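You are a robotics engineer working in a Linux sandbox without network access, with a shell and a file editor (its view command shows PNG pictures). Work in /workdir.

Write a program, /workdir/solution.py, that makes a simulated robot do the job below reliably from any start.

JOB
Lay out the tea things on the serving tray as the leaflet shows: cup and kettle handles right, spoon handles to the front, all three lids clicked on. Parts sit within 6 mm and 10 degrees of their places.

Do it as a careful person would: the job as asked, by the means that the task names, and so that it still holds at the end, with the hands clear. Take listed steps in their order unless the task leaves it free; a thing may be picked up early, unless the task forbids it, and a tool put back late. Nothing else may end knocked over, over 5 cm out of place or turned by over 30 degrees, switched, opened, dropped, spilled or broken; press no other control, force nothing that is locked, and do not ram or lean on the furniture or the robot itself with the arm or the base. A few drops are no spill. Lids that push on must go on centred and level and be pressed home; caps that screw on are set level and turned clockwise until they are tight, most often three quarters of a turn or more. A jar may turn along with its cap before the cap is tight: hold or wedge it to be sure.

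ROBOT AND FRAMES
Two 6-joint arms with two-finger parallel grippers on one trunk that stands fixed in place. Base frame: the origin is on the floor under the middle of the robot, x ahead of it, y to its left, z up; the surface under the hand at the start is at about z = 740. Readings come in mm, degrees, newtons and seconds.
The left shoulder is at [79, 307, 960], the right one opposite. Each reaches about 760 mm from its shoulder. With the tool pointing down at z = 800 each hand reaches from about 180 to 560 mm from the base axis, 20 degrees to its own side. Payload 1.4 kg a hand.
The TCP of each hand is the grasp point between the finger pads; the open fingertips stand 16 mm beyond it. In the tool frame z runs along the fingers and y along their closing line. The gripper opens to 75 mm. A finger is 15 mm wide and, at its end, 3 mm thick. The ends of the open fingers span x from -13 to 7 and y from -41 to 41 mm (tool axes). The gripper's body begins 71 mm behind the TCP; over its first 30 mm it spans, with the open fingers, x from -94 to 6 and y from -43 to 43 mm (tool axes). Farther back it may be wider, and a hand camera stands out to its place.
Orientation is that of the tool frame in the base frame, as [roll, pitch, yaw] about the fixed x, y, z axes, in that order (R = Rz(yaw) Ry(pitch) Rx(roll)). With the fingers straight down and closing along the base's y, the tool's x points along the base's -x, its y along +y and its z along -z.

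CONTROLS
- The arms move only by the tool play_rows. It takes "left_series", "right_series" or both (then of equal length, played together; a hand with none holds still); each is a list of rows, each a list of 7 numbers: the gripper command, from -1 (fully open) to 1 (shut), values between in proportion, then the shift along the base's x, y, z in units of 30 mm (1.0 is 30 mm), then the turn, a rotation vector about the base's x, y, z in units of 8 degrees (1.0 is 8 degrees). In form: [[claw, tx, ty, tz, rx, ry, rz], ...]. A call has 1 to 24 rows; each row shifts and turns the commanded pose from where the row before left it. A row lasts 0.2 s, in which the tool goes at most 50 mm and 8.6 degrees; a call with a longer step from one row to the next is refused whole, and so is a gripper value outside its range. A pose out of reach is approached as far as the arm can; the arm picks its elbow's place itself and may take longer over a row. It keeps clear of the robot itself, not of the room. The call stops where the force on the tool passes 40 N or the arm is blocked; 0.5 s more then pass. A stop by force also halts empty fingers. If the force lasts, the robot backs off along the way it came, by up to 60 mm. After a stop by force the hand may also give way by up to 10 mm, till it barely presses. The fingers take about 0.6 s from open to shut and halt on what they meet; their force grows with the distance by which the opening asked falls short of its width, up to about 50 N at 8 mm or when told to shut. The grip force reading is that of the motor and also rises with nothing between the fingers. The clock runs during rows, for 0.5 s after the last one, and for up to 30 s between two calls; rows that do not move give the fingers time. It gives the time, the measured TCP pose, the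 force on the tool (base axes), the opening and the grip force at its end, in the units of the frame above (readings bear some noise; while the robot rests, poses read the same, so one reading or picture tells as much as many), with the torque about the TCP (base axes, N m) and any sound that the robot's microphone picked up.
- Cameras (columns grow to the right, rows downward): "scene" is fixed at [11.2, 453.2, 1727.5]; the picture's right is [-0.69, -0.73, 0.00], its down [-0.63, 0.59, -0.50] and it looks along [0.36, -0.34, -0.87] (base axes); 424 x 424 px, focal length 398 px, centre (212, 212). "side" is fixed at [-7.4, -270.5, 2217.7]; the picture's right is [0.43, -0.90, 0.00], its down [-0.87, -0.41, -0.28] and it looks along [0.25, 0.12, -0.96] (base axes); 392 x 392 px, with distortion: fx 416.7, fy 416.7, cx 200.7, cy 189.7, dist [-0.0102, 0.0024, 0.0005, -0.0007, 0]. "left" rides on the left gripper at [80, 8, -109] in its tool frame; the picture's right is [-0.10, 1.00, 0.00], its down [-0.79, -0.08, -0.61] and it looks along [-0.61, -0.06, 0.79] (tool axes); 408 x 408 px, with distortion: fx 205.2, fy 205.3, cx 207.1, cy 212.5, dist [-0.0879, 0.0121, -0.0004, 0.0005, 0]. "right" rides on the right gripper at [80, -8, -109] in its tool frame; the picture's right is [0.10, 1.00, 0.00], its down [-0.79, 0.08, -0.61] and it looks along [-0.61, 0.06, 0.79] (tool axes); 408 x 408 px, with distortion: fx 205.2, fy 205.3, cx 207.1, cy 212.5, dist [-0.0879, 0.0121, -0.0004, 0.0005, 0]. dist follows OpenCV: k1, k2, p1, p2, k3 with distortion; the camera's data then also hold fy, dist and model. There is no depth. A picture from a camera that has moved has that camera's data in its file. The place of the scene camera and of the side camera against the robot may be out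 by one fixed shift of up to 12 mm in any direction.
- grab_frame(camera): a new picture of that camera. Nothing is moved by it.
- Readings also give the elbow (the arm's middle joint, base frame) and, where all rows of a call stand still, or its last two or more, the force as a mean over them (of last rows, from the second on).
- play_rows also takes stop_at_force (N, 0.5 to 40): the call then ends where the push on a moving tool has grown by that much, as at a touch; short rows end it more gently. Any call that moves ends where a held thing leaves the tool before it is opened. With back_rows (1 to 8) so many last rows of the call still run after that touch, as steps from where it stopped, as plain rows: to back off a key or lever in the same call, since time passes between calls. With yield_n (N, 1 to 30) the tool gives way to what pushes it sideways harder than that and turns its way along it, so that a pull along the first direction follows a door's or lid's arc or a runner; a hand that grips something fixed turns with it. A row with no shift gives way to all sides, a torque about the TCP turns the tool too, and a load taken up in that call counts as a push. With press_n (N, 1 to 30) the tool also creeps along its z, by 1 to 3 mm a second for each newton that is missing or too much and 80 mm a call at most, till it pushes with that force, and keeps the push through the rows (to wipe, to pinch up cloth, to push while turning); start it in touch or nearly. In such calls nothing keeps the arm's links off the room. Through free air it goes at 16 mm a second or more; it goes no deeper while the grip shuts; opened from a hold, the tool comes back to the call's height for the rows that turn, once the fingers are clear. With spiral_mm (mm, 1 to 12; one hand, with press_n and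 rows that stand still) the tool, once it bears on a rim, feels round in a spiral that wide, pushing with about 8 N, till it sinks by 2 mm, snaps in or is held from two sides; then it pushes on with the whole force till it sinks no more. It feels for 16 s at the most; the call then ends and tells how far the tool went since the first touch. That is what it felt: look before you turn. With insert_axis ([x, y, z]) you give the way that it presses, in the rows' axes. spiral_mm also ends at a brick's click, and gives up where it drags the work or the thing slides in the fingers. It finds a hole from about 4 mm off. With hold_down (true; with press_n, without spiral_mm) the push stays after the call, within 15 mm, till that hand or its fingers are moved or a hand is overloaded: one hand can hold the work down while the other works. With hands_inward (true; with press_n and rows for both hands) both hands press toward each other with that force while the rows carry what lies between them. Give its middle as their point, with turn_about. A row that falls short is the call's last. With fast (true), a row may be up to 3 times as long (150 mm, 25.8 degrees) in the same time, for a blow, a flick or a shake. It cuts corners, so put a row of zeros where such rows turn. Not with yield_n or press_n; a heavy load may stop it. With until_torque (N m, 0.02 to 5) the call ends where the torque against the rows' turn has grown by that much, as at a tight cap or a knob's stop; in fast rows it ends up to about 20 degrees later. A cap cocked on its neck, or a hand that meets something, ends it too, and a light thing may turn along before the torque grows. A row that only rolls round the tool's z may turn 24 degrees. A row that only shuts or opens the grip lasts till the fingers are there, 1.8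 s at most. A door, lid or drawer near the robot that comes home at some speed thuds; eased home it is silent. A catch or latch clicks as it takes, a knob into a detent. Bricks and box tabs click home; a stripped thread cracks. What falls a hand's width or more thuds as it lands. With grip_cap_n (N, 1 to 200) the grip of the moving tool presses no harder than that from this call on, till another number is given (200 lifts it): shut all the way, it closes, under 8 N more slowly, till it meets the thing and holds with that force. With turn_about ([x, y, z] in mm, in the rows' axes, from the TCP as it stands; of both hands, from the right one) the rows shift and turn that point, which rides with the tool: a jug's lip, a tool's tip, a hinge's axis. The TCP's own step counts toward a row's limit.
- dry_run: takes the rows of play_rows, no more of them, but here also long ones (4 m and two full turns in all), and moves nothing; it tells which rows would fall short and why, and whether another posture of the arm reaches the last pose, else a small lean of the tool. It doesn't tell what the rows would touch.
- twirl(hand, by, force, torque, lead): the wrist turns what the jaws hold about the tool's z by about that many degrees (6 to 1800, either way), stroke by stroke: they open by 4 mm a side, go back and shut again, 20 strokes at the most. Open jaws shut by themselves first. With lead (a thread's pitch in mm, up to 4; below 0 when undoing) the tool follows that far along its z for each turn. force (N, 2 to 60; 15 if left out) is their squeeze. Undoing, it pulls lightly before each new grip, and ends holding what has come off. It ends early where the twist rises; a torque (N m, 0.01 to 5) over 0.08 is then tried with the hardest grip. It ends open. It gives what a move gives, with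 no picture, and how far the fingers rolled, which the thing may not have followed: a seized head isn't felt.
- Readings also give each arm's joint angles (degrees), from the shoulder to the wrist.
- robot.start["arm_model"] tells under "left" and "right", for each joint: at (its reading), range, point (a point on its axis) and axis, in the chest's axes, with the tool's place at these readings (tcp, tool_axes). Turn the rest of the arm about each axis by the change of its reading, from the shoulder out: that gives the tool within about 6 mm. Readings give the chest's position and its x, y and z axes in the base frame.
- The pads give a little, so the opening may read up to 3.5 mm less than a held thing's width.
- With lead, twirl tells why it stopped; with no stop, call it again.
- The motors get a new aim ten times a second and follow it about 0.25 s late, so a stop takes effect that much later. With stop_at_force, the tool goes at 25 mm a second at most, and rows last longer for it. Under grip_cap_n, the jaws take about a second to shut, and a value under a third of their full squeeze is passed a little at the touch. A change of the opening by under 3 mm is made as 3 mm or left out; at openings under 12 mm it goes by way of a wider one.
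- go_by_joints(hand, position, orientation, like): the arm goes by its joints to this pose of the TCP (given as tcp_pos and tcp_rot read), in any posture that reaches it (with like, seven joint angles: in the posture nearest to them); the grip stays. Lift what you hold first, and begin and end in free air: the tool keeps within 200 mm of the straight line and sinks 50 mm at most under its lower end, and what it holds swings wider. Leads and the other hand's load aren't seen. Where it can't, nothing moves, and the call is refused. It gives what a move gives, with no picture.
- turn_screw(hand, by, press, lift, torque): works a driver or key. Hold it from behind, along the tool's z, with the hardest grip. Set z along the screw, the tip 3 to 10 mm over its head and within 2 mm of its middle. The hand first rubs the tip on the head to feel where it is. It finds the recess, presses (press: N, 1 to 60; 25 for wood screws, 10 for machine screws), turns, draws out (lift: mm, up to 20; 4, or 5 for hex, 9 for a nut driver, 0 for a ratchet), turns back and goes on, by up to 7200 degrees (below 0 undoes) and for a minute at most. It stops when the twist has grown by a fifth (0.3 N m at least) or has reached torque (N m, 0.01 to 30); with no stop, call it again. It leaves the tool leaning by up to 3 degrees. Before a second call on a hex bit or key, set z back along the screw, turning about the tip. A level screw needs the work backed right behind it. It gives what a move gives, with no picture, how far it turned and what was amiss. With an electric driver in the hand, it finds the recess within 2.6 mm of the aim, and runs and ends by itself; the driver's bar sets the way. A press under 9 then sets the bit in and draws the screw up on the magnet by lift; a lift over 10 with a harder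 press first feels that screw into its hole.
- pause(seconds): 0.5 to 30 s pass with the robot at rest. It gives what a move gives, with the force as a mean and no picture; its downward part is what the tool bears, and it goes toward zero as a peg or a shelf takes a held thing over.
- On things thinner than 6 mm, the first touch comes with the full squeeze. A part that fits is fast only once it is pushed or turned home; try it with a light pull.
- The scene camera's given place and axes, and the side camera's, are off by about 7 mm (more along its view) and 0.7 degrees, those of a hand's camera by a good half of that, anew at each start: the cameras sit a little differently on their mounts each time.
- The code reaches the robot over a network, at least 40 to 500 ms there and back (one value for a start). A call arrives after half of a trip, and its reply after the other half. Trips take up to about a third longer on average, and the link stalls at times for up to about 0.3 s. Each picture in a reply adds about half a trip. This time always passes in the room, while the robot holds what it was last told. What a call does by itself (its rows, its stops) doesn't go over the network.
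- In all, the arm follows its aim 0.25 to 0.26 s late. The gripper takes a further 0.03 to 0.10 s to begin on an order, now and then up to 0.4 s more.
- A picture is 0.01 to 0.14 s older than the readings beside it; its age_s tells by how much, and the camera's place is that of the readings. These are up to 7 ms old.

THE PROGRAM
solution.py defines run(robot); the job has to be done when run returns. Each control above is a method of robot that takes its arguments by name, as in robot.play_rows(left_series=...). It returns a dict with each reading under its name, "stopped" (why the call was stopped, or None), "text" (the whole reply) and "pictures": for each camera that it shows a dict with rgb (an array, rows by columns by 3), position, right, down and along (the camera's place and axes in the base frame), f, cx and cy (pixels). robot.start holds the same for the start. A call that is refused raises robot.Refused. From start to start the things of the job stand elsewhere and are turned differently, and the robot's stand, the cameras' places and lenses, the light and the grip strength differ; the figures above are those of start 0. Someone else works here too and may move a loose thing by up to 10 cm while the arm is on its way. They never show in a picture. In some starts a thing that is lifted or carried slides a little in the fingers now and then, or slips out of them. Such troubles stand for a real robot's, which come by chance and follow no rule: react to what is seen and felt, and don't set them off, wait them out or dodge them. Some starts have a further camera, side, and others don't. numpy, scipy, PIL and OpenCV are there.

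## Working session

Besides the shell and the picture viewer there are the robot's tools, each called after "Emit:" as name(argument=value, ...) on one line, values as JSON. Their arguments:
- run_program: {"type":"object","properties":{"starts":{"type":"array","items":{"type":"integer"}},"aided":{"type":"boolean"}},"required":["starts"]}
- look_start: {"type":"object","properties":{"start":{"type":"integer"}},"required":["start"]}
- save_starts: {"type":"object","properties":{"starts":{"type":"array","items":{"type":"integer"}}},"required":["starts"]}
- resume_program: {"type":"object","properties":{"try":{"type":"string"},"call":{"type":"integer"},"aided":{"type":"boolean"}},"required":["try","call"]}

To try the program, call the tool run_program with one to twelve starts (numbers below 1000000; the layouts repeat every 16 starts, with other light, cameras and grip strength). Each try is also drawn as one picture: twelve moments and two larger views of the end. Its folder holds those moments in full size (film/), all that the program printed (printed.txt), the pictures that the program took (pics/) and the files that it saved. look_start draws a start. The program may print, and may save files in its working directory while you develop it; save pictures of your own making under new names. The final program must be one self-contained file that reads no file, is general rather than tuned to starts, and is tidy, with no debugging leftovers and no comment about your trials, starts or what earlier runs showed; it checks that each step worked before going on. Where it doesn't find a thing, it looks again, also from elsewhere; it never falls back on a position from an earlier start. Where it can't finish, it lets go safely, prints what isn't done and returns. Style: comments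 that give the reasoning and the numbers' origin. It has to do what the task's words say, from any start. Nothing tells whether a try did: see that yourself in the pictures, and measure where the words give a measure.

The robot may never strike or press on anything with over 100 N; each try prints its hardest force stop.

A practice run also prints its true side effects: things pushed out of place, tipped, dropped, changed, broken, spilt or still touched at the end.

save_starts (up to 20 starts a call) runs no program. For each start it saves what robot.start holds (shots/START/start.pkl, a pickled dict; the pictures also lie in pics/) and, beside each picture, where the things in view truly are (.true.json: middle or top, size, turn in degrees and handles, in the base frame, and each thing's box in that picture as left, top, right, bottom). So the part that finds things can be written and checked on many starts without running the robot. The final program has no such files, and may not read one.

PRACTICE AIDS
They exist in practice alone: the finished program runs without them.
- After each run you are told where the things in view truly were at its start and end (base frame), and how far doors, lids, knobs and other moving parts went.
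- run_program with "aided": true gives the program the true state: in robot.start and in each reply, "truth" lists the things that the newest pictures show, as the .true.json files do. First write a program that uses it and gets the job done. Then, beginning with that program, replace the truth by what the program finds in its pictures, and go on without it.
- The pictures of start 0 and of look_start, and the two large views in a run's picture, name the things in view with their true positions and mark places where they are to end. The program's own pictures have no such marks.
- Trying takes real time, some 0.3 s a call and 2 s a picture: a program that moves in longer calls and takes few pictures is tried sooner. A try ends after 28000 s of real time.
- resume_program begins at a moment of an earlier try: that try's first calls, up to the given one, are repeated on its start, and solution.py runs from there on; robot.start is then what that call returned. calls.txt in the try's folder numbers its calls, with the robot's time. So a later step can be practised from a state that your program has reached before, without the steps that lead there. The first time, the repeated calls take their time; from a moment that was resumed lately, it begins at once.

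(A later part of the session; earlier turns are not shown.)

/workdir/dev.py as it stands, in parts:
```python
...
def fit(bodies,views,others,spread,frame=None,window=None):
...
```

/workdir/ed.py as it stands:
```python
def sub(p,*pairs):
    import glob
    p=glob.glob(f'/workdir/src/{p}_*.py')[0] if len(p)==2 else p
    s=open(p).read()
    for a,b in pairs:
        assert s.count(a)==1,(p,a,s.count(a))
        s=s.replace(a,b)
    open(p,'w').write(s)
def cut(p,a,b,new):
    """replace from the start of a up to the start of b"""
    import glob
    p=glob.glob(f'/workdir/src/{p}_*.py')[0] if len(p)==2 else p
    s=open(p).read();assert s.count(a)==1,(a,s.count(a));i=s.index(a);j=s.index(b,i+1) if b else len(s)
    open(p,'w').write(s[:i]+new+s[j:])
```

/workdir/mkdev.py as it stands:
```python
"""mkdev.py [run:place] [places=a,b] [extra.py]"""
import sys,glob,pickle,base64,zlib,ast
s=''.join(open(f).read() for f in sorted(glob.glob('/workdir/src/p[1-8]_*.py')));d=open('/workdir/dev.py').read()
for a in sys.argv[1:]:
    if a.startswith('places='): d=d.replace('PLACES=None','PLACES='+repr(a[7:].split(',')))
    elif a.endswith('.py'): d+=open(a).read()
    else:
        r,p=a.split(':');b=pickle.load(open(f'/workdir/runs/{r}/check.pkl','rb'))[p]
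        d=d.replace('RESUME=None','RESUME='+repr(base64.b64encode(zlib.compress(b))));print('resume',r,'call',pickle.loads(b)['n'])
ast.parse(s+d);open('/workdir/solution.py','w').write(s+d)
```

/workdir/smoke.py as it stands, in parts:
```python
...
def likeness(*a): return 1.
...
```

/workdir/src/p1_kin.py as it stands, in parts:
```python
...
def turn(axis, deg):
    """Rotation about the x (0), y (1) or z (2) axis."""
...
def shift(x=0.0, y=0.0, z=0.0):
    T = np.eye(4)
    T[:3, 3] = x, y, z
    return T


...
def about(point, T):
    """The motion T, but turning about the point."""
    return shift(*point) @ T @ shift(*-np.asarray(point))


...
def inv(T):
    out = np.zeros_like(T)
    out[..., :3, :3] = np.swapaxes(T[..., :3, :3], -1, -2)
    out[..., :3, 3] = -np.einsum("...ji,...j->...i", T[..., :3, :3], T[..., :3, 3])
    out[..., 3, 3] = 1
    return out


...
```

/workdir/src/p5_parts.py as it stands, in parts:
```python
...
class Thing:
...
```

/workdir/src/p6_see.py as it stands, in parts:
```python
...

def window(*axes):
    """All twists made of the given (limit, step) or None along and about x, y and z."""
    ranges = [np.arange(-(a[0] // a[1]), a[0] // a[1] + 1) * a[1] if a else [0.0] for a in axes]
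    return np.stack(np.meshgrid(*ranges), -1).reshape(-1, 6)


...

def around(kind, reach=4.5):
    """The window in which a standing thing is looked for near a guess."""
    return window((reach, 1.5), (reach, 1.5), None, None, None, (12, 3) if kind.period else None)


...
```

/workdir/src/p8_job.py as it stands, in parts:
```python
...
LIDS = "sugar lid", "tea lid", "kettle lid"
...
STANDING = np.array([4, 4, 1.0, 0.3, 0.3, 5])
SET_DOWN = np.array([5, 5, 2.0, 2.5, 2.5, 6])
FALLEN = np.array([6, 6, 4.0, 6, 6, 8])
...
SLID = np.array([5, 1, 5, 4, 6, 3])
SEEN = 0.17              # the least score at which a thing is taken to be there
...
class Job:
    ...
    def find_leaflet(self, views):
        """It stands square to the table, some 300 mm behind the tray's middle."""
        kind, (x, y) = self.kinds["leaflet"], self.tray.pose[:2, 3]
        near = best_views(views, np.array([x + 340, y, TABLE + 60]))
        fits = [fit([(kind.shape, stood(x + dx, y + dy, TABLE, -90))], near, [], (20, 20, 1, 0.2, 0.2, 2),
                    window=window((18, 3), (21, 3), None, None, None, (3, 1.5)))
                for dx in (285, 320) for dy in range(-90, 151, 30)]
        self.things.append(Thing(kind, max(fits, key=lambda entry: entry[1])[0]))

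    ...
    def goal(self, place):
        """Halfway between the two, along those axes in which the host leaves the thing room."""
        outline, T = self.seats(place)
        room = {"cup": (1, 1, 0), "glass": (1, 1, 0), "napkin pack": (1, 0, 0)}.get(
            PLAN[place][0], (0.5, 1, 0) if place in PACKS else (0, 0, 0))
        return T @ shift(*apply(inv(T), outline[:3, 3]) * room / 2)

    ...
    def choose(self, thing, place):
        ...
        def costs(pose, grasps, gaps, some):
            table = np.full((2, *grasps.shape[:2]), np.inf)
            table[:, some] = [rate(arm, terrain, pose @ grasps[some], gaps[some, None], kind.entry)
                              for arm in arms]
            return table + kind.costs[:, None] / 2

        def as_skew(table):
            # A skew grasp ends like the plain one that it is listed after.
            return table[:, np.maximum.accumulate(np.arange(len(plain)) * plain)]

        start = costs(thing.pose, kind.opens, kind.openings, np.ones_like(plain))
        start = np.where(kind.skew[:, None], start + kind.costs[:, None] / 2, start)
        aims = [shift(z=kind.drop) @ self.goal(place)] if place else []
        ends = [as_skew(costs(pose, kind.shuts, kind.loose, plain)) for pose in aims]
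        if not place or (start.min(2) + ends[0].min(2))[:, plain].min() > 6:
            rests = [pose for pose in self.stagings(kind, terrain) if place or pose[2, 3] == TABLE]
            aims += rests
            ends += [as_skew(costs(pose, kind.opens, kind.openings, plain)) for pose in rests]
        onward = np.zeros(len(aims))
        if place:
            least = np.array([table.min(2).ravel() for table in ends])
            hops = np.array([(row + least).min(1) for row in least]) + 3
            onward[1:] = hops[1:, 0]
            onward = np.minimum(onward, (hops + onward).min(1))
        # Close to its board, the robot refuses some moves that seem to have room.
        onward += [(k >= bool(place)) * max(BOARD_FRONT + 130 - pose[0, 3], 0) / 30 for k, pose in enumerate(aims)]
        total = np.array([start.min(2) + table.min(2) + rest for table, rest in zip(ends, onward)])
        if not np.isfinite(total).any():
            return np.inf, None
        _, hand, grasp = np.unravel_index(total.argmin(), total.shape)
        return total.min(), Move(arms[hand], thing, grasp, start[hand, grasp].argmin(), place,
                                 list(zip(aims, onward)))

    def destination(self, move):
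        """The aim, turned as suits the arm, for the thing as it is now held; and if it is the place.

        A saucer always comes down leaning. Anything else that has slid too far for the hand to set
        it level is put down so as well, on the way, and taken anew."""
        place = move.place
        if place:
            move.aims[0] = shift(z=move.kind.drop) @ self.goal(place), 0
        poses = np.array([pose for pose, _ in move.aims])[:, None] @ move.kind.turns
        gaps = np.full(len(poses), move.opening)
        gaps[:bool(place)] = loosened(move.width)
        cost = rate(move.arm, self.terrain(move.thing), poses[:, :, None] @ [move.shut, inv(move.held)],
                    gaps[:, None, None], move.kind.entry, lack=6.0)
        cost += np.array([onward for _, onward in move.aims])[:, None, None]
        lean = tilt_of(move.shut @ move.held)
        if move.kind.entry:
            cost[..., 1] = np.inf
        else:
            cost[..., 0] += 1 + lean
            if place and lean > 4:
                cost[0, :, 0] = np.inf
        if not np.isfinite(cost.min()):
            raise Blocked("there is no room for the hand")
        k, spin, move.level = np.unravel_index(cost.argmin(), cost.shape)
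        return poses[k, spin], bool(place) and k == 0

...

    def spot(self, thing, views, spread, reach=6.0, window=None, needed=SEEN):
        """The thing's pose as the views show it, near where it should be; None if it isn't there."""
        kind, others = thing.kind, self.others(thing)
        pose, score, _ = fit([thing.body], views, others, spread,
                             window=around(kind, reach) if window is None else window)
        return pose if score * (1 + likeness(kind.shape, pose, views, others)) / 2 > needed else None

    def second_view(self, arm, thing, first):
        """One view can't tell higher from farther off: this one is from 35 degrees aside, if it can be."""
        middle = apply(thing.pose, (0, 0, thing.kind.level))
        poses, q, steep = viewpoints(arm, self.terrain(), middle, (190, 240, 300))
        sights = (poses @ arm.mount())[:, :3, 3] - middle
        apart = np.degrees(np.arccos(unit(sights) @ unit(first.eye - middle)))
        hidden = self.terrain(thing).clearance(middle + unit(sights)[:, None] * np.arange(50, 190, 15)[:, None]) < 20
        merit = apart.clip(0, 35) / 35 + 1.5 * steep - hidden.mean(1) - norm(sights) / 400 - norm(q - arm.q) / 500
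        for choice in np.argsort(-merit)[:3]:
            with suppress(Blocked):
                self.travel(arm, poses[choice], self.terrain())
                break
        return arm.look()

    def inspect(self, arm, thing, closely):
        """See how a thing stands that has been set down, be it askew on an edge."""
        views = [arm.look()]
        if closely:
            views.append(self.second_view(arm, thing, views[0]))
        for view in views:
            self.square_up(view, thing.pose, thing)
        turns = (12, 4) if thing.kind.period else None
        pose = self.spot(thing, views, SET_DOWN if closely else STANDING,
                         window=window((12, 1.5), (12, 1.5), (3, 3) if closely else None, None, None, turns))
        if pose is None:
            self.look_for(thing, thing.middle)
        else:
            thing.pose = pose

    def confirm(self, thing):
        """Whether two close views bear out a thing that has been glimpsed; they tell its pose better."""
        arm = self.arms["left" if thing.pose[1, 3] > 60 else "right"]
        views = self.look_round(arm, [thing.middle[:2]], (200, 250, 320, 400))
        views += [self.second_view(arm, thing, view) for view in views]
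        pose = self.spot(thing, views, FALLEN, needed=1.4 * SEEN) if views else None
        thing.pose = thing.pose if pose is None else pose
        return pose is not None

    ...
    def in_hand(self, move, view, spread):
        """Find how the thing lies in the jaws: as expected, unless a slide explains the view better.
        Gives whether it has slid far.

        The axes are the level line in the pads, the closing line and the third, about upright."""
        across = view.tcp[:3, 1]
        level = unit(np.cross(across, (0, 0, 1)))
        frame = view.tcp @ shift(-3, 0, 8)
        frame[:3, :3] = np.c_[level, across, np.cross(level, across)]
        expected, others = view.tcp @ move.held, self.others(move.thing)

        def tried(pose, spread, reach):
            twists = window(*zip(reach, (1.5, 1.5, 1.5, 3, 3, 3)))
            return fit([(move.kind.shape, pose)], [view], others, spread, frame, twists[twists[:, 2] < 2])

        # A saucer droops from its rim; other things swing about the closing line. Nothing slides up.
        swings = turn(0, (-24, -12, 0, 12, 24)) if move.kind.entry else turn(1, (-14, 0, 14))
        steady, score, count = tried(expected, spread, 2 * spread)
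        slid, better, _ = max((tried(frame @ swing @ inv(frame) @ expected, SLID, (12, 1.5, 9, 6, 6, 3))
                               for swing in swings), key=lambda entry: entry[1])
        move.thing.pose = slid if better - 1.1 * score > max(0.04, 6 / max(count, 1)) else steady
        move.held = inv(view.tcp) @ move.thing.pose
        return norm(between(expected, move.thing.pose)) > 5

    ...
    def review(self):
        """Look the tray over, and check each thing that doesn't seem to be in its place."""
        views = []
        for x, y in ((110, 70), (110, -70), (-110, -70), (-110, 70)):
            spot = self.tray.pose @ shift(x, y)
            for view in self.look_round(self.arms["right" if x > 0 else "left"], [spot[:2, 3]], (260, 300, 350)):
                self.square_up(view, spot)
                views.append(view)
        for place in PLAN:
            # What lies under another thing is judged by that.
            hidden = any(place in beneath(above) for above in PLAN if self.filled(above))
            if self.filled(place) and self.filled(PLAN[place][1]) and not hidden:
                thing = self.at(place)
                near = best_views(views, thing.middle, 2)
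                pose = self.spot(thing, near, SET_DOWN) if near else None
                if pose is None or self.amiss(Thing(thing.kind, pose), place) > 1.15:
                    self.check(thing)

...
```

```bash
cd /workdir && cp -r src src_bak_b && python3 - <<'E'
from ed import *
sub('p6',('''def around(kind, reach=4.5):
    """The window in which a standing thing is looked for near a guess."""
    return window((reach, 1.5), (reach, 1.5), None, None, None, (12, 3) if kind.period else None)
''','''def around(kind, reach=4.5, rise=0):
    """The window in which a standing thing is looked for near a guess."""
    return window((reach, 1.5), (reach, 1.5), (rise, 3), None, None, (12, 3) if kind.period else None)
'''))
cut('p8','    def spot(self','    def second_view','''    def spot(self, thing, views, spread, reach=6.0, leans=(), needed=SEEN):
        """The thing's pose as the views show it, near where it should be; None if it isn't there.

        With leans it may be propped on an edge: they are tried all round, unless it fits well as it is."""
        kind, others = thing.kind, self.others(thing)

        def tried(pose, reach):
            return fit([(kind.shape, pose)], views, others, spread, window=around(kind, reach, 3 * bool(leans)))

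        pose, score, _ = tried(thing.pose, reach)
        if leans and score < 0.55:
            tips = [about(kind.shape.middle, turn(2, way) @ turn(1, lean) @ turn(2, -way))
                    for lean in leans for way in range(0, 360, 60)]
            propped, better, _ = best_fit(tried(thing.pose @ shift(z=3) @ tip, 12) for tip in tips)
            if better > 1.15 * score + 0.01:
                pose, score = propped, better
        return pose if score * (1 + likeness(kind.shape, pose, views, others)) / 2 > needed else None

''')
sub('p8',('''        turns = (12, 4) if thing.kind.period else None
        pose = self.spot(thing, views, SET_DOWN if closely else STANDING,
                         window=window((12, 1.5), (12, 1.5), (3, 3) if closely else None, None, None, turns))
''','''        pose = self.spot(thing, views, SET_DOWN, 12, (10,)) if closely else self.spot(thing, views, STANDING, 12)
'''),
('self.spot(thing, views, FALLEN, needed=1.4 * SEEN)','self.spot(thing, views, FALLEN, 6, (10, 22), 1.4 * SEEN)'),
('self.spot(thing, near, SET_DOWN) if near','self.spot(thing, near, SET_DOWN, 6, (10,)) if near'),
('''        slid, better, _ = max((tried(frame @ swing @ inv(frame) @ expected, SLID, (12, 1.5, 9, 6, 6, 3))
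                               for swing in swings), key=lambda entry: entry[1])
''','''        slid, better, _ = best_fit(tried(frame @ swing @ inv(frame) @ expected, SLID, (12, 1.5, 9, 6, 6, 3))
                                   for swing in swings)
'''),
('Thing(kind, max(fits, key=lambda entry: entry[1])[0])','Thing(kind, best_fit(fits)[0])'),
('''        ends = [as_skew(costs(pose, kind.shuts, kind.loose, plain)) for pose in aims]
''','''        # A hand that lies flatter than 42 degrees pushes a lid askew, so that it seldom snaps on.
        flat = 5 * (place in LIDS) * (kind.shuts[:, 0, 2, 2] > -0.74)
        ends = [as_skew(costs(pose, kind.shuts, kind.loose, plain)) + flat[:, None] for pose in aims]
'''),
('''        _, hand, grasp = np.unravel_index(total.argmin(), total.shape)
''','''        _, hand, grasp = np.unravel_index(total.argmin(), total.shape)
        onward[0] += flat[grasp]
'''),
('move.aims[0] = shift(z=move.kind.drop) @ self.goal(place), 0','move.aims[0] = shift(z=move.kind.drop) @ self.goal(place), move.aims[0][1]'))
sub('p6',('''def window(*axes):''','''def best_fit(fits):
    return max(fits, key=lambda entry: entry[1])


def window(*axes):'''))
E
cat dev.py; cat smoke.py
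```

```text
# ======================= development wrapper =======================
import pickle,time,base64,traceback,zlib
RESUME=None
PLACES=None
SEENTXT=set()
class Spy:
    def __init__(s,robot,n=0): s.r=robot;s.n=n;s.start=robot.start;s.Refused=robot.Refused;s.t=0;s.truth={};s.last=None
    def __getattr__(s,name):
        f=getattr(s.r,name)
        def g(**k):
            s.n+=1;r=f(**k);s.t=r.get('t',s.t)
            for t in r.get('truth') or []: s.truth.setdefault(t['name'],{});s.last=r['truth']
            snd=r.get("heard")
            for l in r['text'].split('\n'):
                key=''.join(c for c in l if c.isalpha())[:40]
                if key not in SEENTXT and not l.startswith(('left_','right_','truth',' ','{','[')): SEENTXT.add(key);L('   TEXT',l[:300])
            if r.get('stopped') or snd: L(f'   !! {snd} {(r.get("stopped") or "").split("hand): ")[-1][:60]}',*[l[-40:] for l in r['text'].split('\n') if 'first touch' in l])
            return r
        return g
_log=open('log.txt','w');SPY=None;VIEWS=[]
def L(*a): print(f'[{SPY.n} {SPY.t:.0f}s]',*a,file=_log,flush=True)
def R(v,d=1): return np.round(np.asarray(v,float),d).tolist()
def describe(G):
    z=G[:3,2];return f"tilt {np.degrees(np.arccos(-z[2]))*(1 if G[2,0]<=0 else -1):.0f} at {np.round(G[:3,3]).astype(int).tolist()}"
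_look=Arm.look
def look(arm):
    v=_look(arm);v.i=len(VIEWS)
    VIEWS.append(dict(tag='run',h=arm.hand,rgb=v.rgb.astype(np.uint8),pose=v.pose,tcp=v.tcp,state=v.state,gap=v.gap,n=SPY.n,truth=SPY.last,fits=[],pic=dict(f=v.focal[0],fy=v.focal[1],cx=v.centre[0]+.5,cy=v.centre[1]+.5,dist=v.dist)));return v
Arm.look=look
_fit=fit;QUIET=[True];SC=[]
nm=lambda sh:next(k for k,v in JOB.kinds.items() if v.shape is sh)
def fit(bodies,views,others,spread,frame=None,window=None):
    r=_fit(bodies,views,others,spread,frame,window)
    SC.append(r[1])
    if not QUIET[0]:
        F=bodies[0][1] if frame is None else frame
        d=between(np.eye(4),inv(F)@r[0]@inv(bodies[0][1])@F)
        L(f'   fit v{[v.i for v in views]} {nm(bodies[0][0])} d={R(d)} s={r[1]:.2f} n={r[2]:.0f}')
        for v in views: VIEWS[v.i]['fits'].append(dict(bodies=[(nm(a),b) for a,b in bodies],others=[(nm(a),b) for a,b in others],spread=spread,frame=frame,pose=r[0],score=r[1]))
    return r
_find=find
def find(kind,*a):
    q=QUIET[0];QUIET[0]=True;r=_find(kind,*a);QUIET[0]=q
    if not q: L('   find',kind.name,[(round(s,2),R(t.pose[:2,3],0)) for s,t in r[:3]])
    return r
_settle=Arm.settle
def settle(arm,T,*a,**k):
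    n=SPY.n;b=between(arm.pose,T);r=_settle(arm,T,*a,**k);L(f'   settle {R(b[:3])} -> {R(between(arm.pose,T))} in {SPY.n-n}');return r
Arm.settle=settle
_grip=Arm.grip
def grip(arm,o,*a,**k):
    b=arm.pose;_grip(arm,o,*a,**k);L(f'   grip {o:.0f} gap {arm.gap:.1f} F {arm.reply[arm.hand+"_grip_force"]:.0f} moved {R(between(b,arm.pose)[:3])}')
Arm.grip=grip
TN={'kettle':'kettle','glass':'glass','napkin pack':'napkin pack','coaster':'coaster','stand':'napkin stand','saucer':'saucer','cup':'cup','spoon':'spoon','tea tub':'tea tub','sugar tub':'sugar tub','tea pack':'bag pack','sugar pack':'sachet','tray':'tray','sweet':'toffee'}
def truly(job,place):
    T=getattr(SPY,'last',None);name=PLAN[place][0]
    if not T or name not in TN: return ''
    for t in T:
        if 'tray' in t['name']: job._tt=stood(*t['centre'][:2],TABLE,t['yaw'])
    if not hasattr(job,'_tt'): return ''
    p=place
    while PLAN[p][1]!='tray': p=PLAN[p][1]
    G=job._tt@shift(*{**RINGS,**FRAMES}[p][:2]);o=[]
    for t in T:
        if TN[name] in t['name']:
            P=stood(*t['centre'][:2],t['foot_top_z'][0],t['yaw'])@shift({'kettle':-22.5,'cup':-13.3}.get(name,0));D=inv(G)@P
            o.append((norm(D[:2,3]),f"TRUE {R(D[:2,3])} yaw {wrap(yaw_of(D),job.kinds[name].period or 1):.1f} z {R(np.array(t['foot_top_z'])-TABLE)} tilt {t.get('tilt',0)}"))
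    return min(o)[1] if o else ''
FR=[]
_follow=Arm.follow
def follow(arm,*legs,**k):
    q0=arm.q
    try: _follow(arm,*legs,**k)
    finally:
        if len(legs[-1]): FR.append(dict(h=arm.hand,q0=q0,to=np.array(legs[-1][-1]),q=arm.q,aim=arm.aim,way=arm.way,load=arm.load,speed=k.get('speed',45),touch=k.get('touch',False),n=SPY.n))
    if not arm.aim_known: L('   !! resync',R(arm.aim-arm.q),arm.reply['text'][:300].replace('\n','|'))
    if k.get('touch'): L(f'   reached, left {R(between(forward(arm.hand,arm.q),forward(arm.hand,legs[-1][-1])))} F {R(arm.force,0)}')
Arm.follow=follow
_press=Arm.press
def press(arm,*a):
    b=arm.pose;n=SPY.n;r=_press(arm,*a);L(f'   press {r} in {SPY.n-n-1} moved {R(between(b,arm.pose)[:3])}');return r
Arm.press=press
LASTB=['']
def _binit(s,m='own way'): Exception.__init__(s,m);LASTB[0]=m[:60];L('   blocked:',m[:90])
Blocked.__init__=_binit
class Dev(Job):
    def take(s,move):
        thing=move.thing;L(f'  take {thing.kind.name} at {R(thing.pose[:3,3],0)} {move.arm.hand} {describe(thing.pose@move.open)} open {move.opening:.0f} skew {abs(move.open-move.shut).max()>0}');return Job.take(s,move)
    def put(s,move,*a):
        r=Job.put(s,move,*a)
        if r: G=s.goal(move.place);L(f'   stands {R(between(np.eye(4),inv(G)@move.thing.pose@min(move.kind.turns,key=lambda T:abs(wrap(yaw_of(inv(G)@move.thing.pose@T))))))}')
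        return r
    def destination(s,move):
        aim,f=Job.destination(s,move);L(f'  put {"FINAL" if f else "stage"} {R(aim[:3,3],0)} {describe(move.touch_down(aim))} level {move.level}');return aim,f
    def lower(s,move,*a):
        r=Job.lower(s,move,*a);L(f'   high {r[1]:.1f}');return r
    def in_hand(s,move,view,spread):
        h=move.held;q=QUIET[0];QUIET[0]=True;SC.clear();r=Job.in_hand(s,move,view,spread);QUIET[0]=q
        W=view.tcp;c=apply(W,(-3,0,8));d=between(W@h@inv(W@h)@shift(*c),W@move.held@inv(W@h)@shift(*c))
        VIEWS[view.i]['fits'].append(dict(bodies=[(move.kind.name,W@h)],others=[(nm(a),b) for a,b in s.others(move.thing)],spread=spread,frame=None,pose=W@move.held,score=SC[0],held=h))
        L(f'   in_hand v{view.i} d={R(d)} s={SC[0]:.2f}/{max(SC[1:]):.2f} gap {move.arm.gap:.1f} lean {tilt_of(W@move.held):.0f}');return r
    def recover(s,move):
        L('  RECOVER',LASTB[0],'gap',move.arm.gap);return Job.recover(s,move)
    def look_for(s,thing,*a):
        L('  LOOK FOR',thing.kind.name);return Job.look_for(s,thing,*a)
    def lay(s,place):
        s.checkpoint(place);L(f'{place.upper()} cpu {time.process_time():.0f}')
        try: return Job.lay(s,place)
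        except Lost as e: L('FAILED',place,e);raise
        finally: L(f' = {place}',truly(s,place))
    def press_home(s,lid):
        L('  POKE');r=Job.press_home(s,lid);L('  poked',r);return r
    def confirm(s,t):
        r=Job.confirm(s,t);L('  confirm',R(t.pose[:3,3],0),r);return r
    def review(s):
        s.checkpoint('review'+str(sum(t.place is not None for t in s.things)));L('REVIEW');Job.review(s);L(' = review')
    def check(s,thing):
        L('  CHECK',thing.place);Job.check(s,thing);L('  checked',thing.place)
    def survey(s):
        L('SURVEY');QUIET[0]=True;Job.survey(s);QUIET[0]=False;L('survey',len(s.things))
    def checkpoint(s,tag):
        st=dict(n=SPY.n,things=[(t.kind.name,t.pose,t.place) for t in s.things],out=s.out and s.out.hand,
            arms={h:{k:({a:b for a,b in v.items() if a not in('pictures','text','truth')} if k=='reply' else v) for k,v in vars(a).items() if k not in('robot','frictions')}|dict(fr=[vars(f) for f in a.frictions]) for h,a in s.arms.items()})
        CHECK.setdefault(tag,pickle.dumps(st));pickle.dump(CHECK,open('check.pkl','wb'))
CHECK={}
def dev_job(robot):
    global SPY,JOB
    SPY=Spy(robot)
    if RESUME:
        st=pickle.loads(zlib.decompress(base64.b64decode(RESUME)));SPY.n=st['n']
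        SPY.start={**st['arms']['left']['reply'],**st['arms']['right']['reply']}
    JOB=job=Dev(SPY)
    for t in robot.start.get('truth') or []:
        if 'tray' in t['name']: job._tt=stood(*t['centre'][:2],TABLE,t['yaw'])
    if RESUME:
        job.things=[]
        for a,P,pl in st['things']: job.things.append(Thing(job.kinds[a],P));job.things[-1].place=pl
        job.tray=job.things[0];job.surveyed=True;job.out=job.arms.get(st['out']);QUIET[0]=False
        for h in HANDS:
            for f,v in zip(job.arms[h].frictions,st["arms"][h].pop("fr")): vars(f).update(dict(doubts=0*v["misses"]+.1)|v)
            vars(job.arms[h]).update(st['arms'][h])
    return job
def dev_end(job):
    pickle.dump(dict(log=VIEWS,fr=FR,errors={h:job.arms[h].errors for h in HANDS},tray=job.tray.pose),open('log.pkl','wb'))
    print('cpu',round(time.process_time()))
def run(robot):
    job=dev_job(robot)
    try:
        if not RESUME: job.calibrate();job.survey()
        if PLACES:
            for place in PLACES: job.lay(place)
        else: job.lay_all()
    except Exception: L(traceback.format_exc());print('crash')
    finally:
        try: job.checkpoint('end');job.finish()
        except Exception: L(traceback.format_exc());print('crash')
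        print('undone',[(p,job.reasons.get(p)) for p in PLAN if not job.filled(p)]);dev_end(job)
"""smoke.py layouts... : whole job on a kinematic robot with perfect sight; random noise exercises the retries (NOISE=1)"""
from lib import *
import os,traceback
NOISE=float(os.environ.get('NOISE',0));rng=np.random.default_rng(int(os.environ.get('SEED',0)))
class F2(Fake):
    def play_rows(s,**k):
        r=Fake.play_rows(s,**k);h='left' if 'left_series' in k else 'right';c=k[h+'_series'][-1][0];m=JOB.move
        g=(1-c)/2*75
        if c>.9 and m: g=m.width-1
        s.r[h+'_finger_gap']=r[h+'_finger_gap']=g;s.calls+=1;return r
    def dry_run(s,**k): return dict(text='every row is in reach')
    calls=0
def fit(bodies,views,others,spread,frame=None,window=None):
    P=bodies[0][1]
    if NOISE and np.array_equal(spread,SET_DOWN) and rng.random()<.3: P=shift(*rng.normal(0,5,2))@P
    return P,.5,100
def likeness(*a): return 1.
def find(kind,views,middle,*a): return [(1,Thing(kind,stood(*middle,JOB.ground(middle),yaw_of(JOB.move.thing.pose) if JOB.move else 0)))]
import lib;lib.fit=fit;lib.likeness=likeness;lib.find=find
Arm.commands=lambda s,q,way:np.reshape(q,(-1,6))
Arm.learn=lambda *a,**k:None
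Arm.state=lambda s,reading=None:(s.q,0*s.q,s.reading if reading is None else reading)
Arm.give=lambda s,q,push=(0,0,0):jacobian(s.hand,q)[:3].T@np.array(push,float)*1e-5
_p=Arm.press
def press(a):
    _p(a);a.snapped=rng.random()>.5*NOISE;return a.snapped
Arm.press=press
EV=[]
def bi(s,m='own way'): Exception.__init__(s,m);EV.append(m[:18])
Blocked.__init__=bi
_t=Job.take
def take(s,m):
    EV.append(1);r=_t(s,m)
    if NOISE and rng.random()<.1: raise Blocked('test')
    return r
Job.take=take
for n in map(int,sys.argv[1:]):
    job,d,V=offline_job(n);job.robot=F2(n);JOB=job
    for h in HANDS: job.arms[h].robot=job.robot
    job.things=[Thing(job.kinds[a],P) for a,P in pickle.load(open(f'v/things{n}.pkl','rb'))];job.tray=job.things[0];job.surveyed=True
    off=job.tray.pose[0,3]-[t for t in d['truth'] if 'tray' in t['name']][0]['centre'][0]
    for t in job.things: t.pose=shift(-off)@t.pose
    for a in job.arms.values(): a.errors=a.errors-off*(np.arange(17)==12)
    job.park(job.arms['left'],job.terrain());job.park(job.arms['right'],job.terrain());out=[];t0=time.time()
    def lay(place,depth=[0]):
        EV.clear()
        try: Job.lay(job,place)
        except Lost as e: out.append(f'{place} LOST {e} {EV[:4]}');raise
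        if EV!=[1]: out.append(f"{place}*{EV.count(1)}"+''.join(f' [{e}]' for e in EV if e!=1))
    job.lay=lay
    try: job.lay_all();job.finish();out.append(f'undone {[p for p in PLAN if not job.filled(p)]}')
    except Exception: print(traceback.format_exc()[-700:])
    print(n,f'{time.time()-t0:.0f}s',job.robot.calls,', '.join(out),flush=True)
```

```bash
cd /workdir && export OMP_NUM_THREADS=1 && python3 mkdev.py && (python3 smoke.py 0 1 2 3 4 5 6 7 > s1.txt 2>&1 & python3 smoke.py 8 9 10 11 12 13 14 15 > s2.txt 2>&1; wait; cat s1.txt s2.txt | cut -c1-220)
```

```text
0 40s 421 tea pack*2, sugar lid*2, right saucer*2, left saucer*3, left spoon*2, right spoon*2, undone []
1 44s 437 sugar lid*2, tea lid*2, right saucer*3, left saucer*3, left spoon*2, right spoon*2, undone []
2 27s 358 right saucer*2, left spoon*2, right spoon*2, undone []
3 48s 438 sugar pack*2, tea pack*2, sugar lid*2, right saucer*3, left saucer*3, right spoon*2, undone []
4 35s 385 tea lid*2, right saucer*2, sweet*2, left spoon*2, right spoon*2, undone []
5 40s 418 kettle*2, sugar pack*2, right saucer*3, left saucer*3, right spoon*2, undone []
6 18s 356 tea lid*2, left spoon*2, right spoon*2, undone []
7 23s 386 sugar*2, tea lid*2, right saucer*2, left spoon*2, right spoon*2, undone []
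8 25s 356 sugar lid*2, right saucer*2, right spoon*2, undone []
9 27s 382 sugar lid*2, tea lid*2, right saucer*2, left spoon*2, right spoon*2, undone []
10 34s 401 sugar pack*2, sugar lid*2, tea lid*2, right saucer*2, left saucer*2, right spoon*2, undone []
11 34s 381 right saucer*3, left spoon*2, right spoon*2, undone []
12 26s 427 stand*2, tea*2, kettle*2, tea pack*2 [out of reach], sugar lid*2, tea lid*2, left spoon*2, right spoon*2, undone []
13 32s 393 sugar lid*2, right saucer*3, left spoon*2, right spoon*2, undone []
14 34s 378 right saucer*3, left saucer*2, right spoon*2, undone []
15 29s 370 tea pack*2, right saucer*2, left spoon*2, right spoon*2, undone []
```

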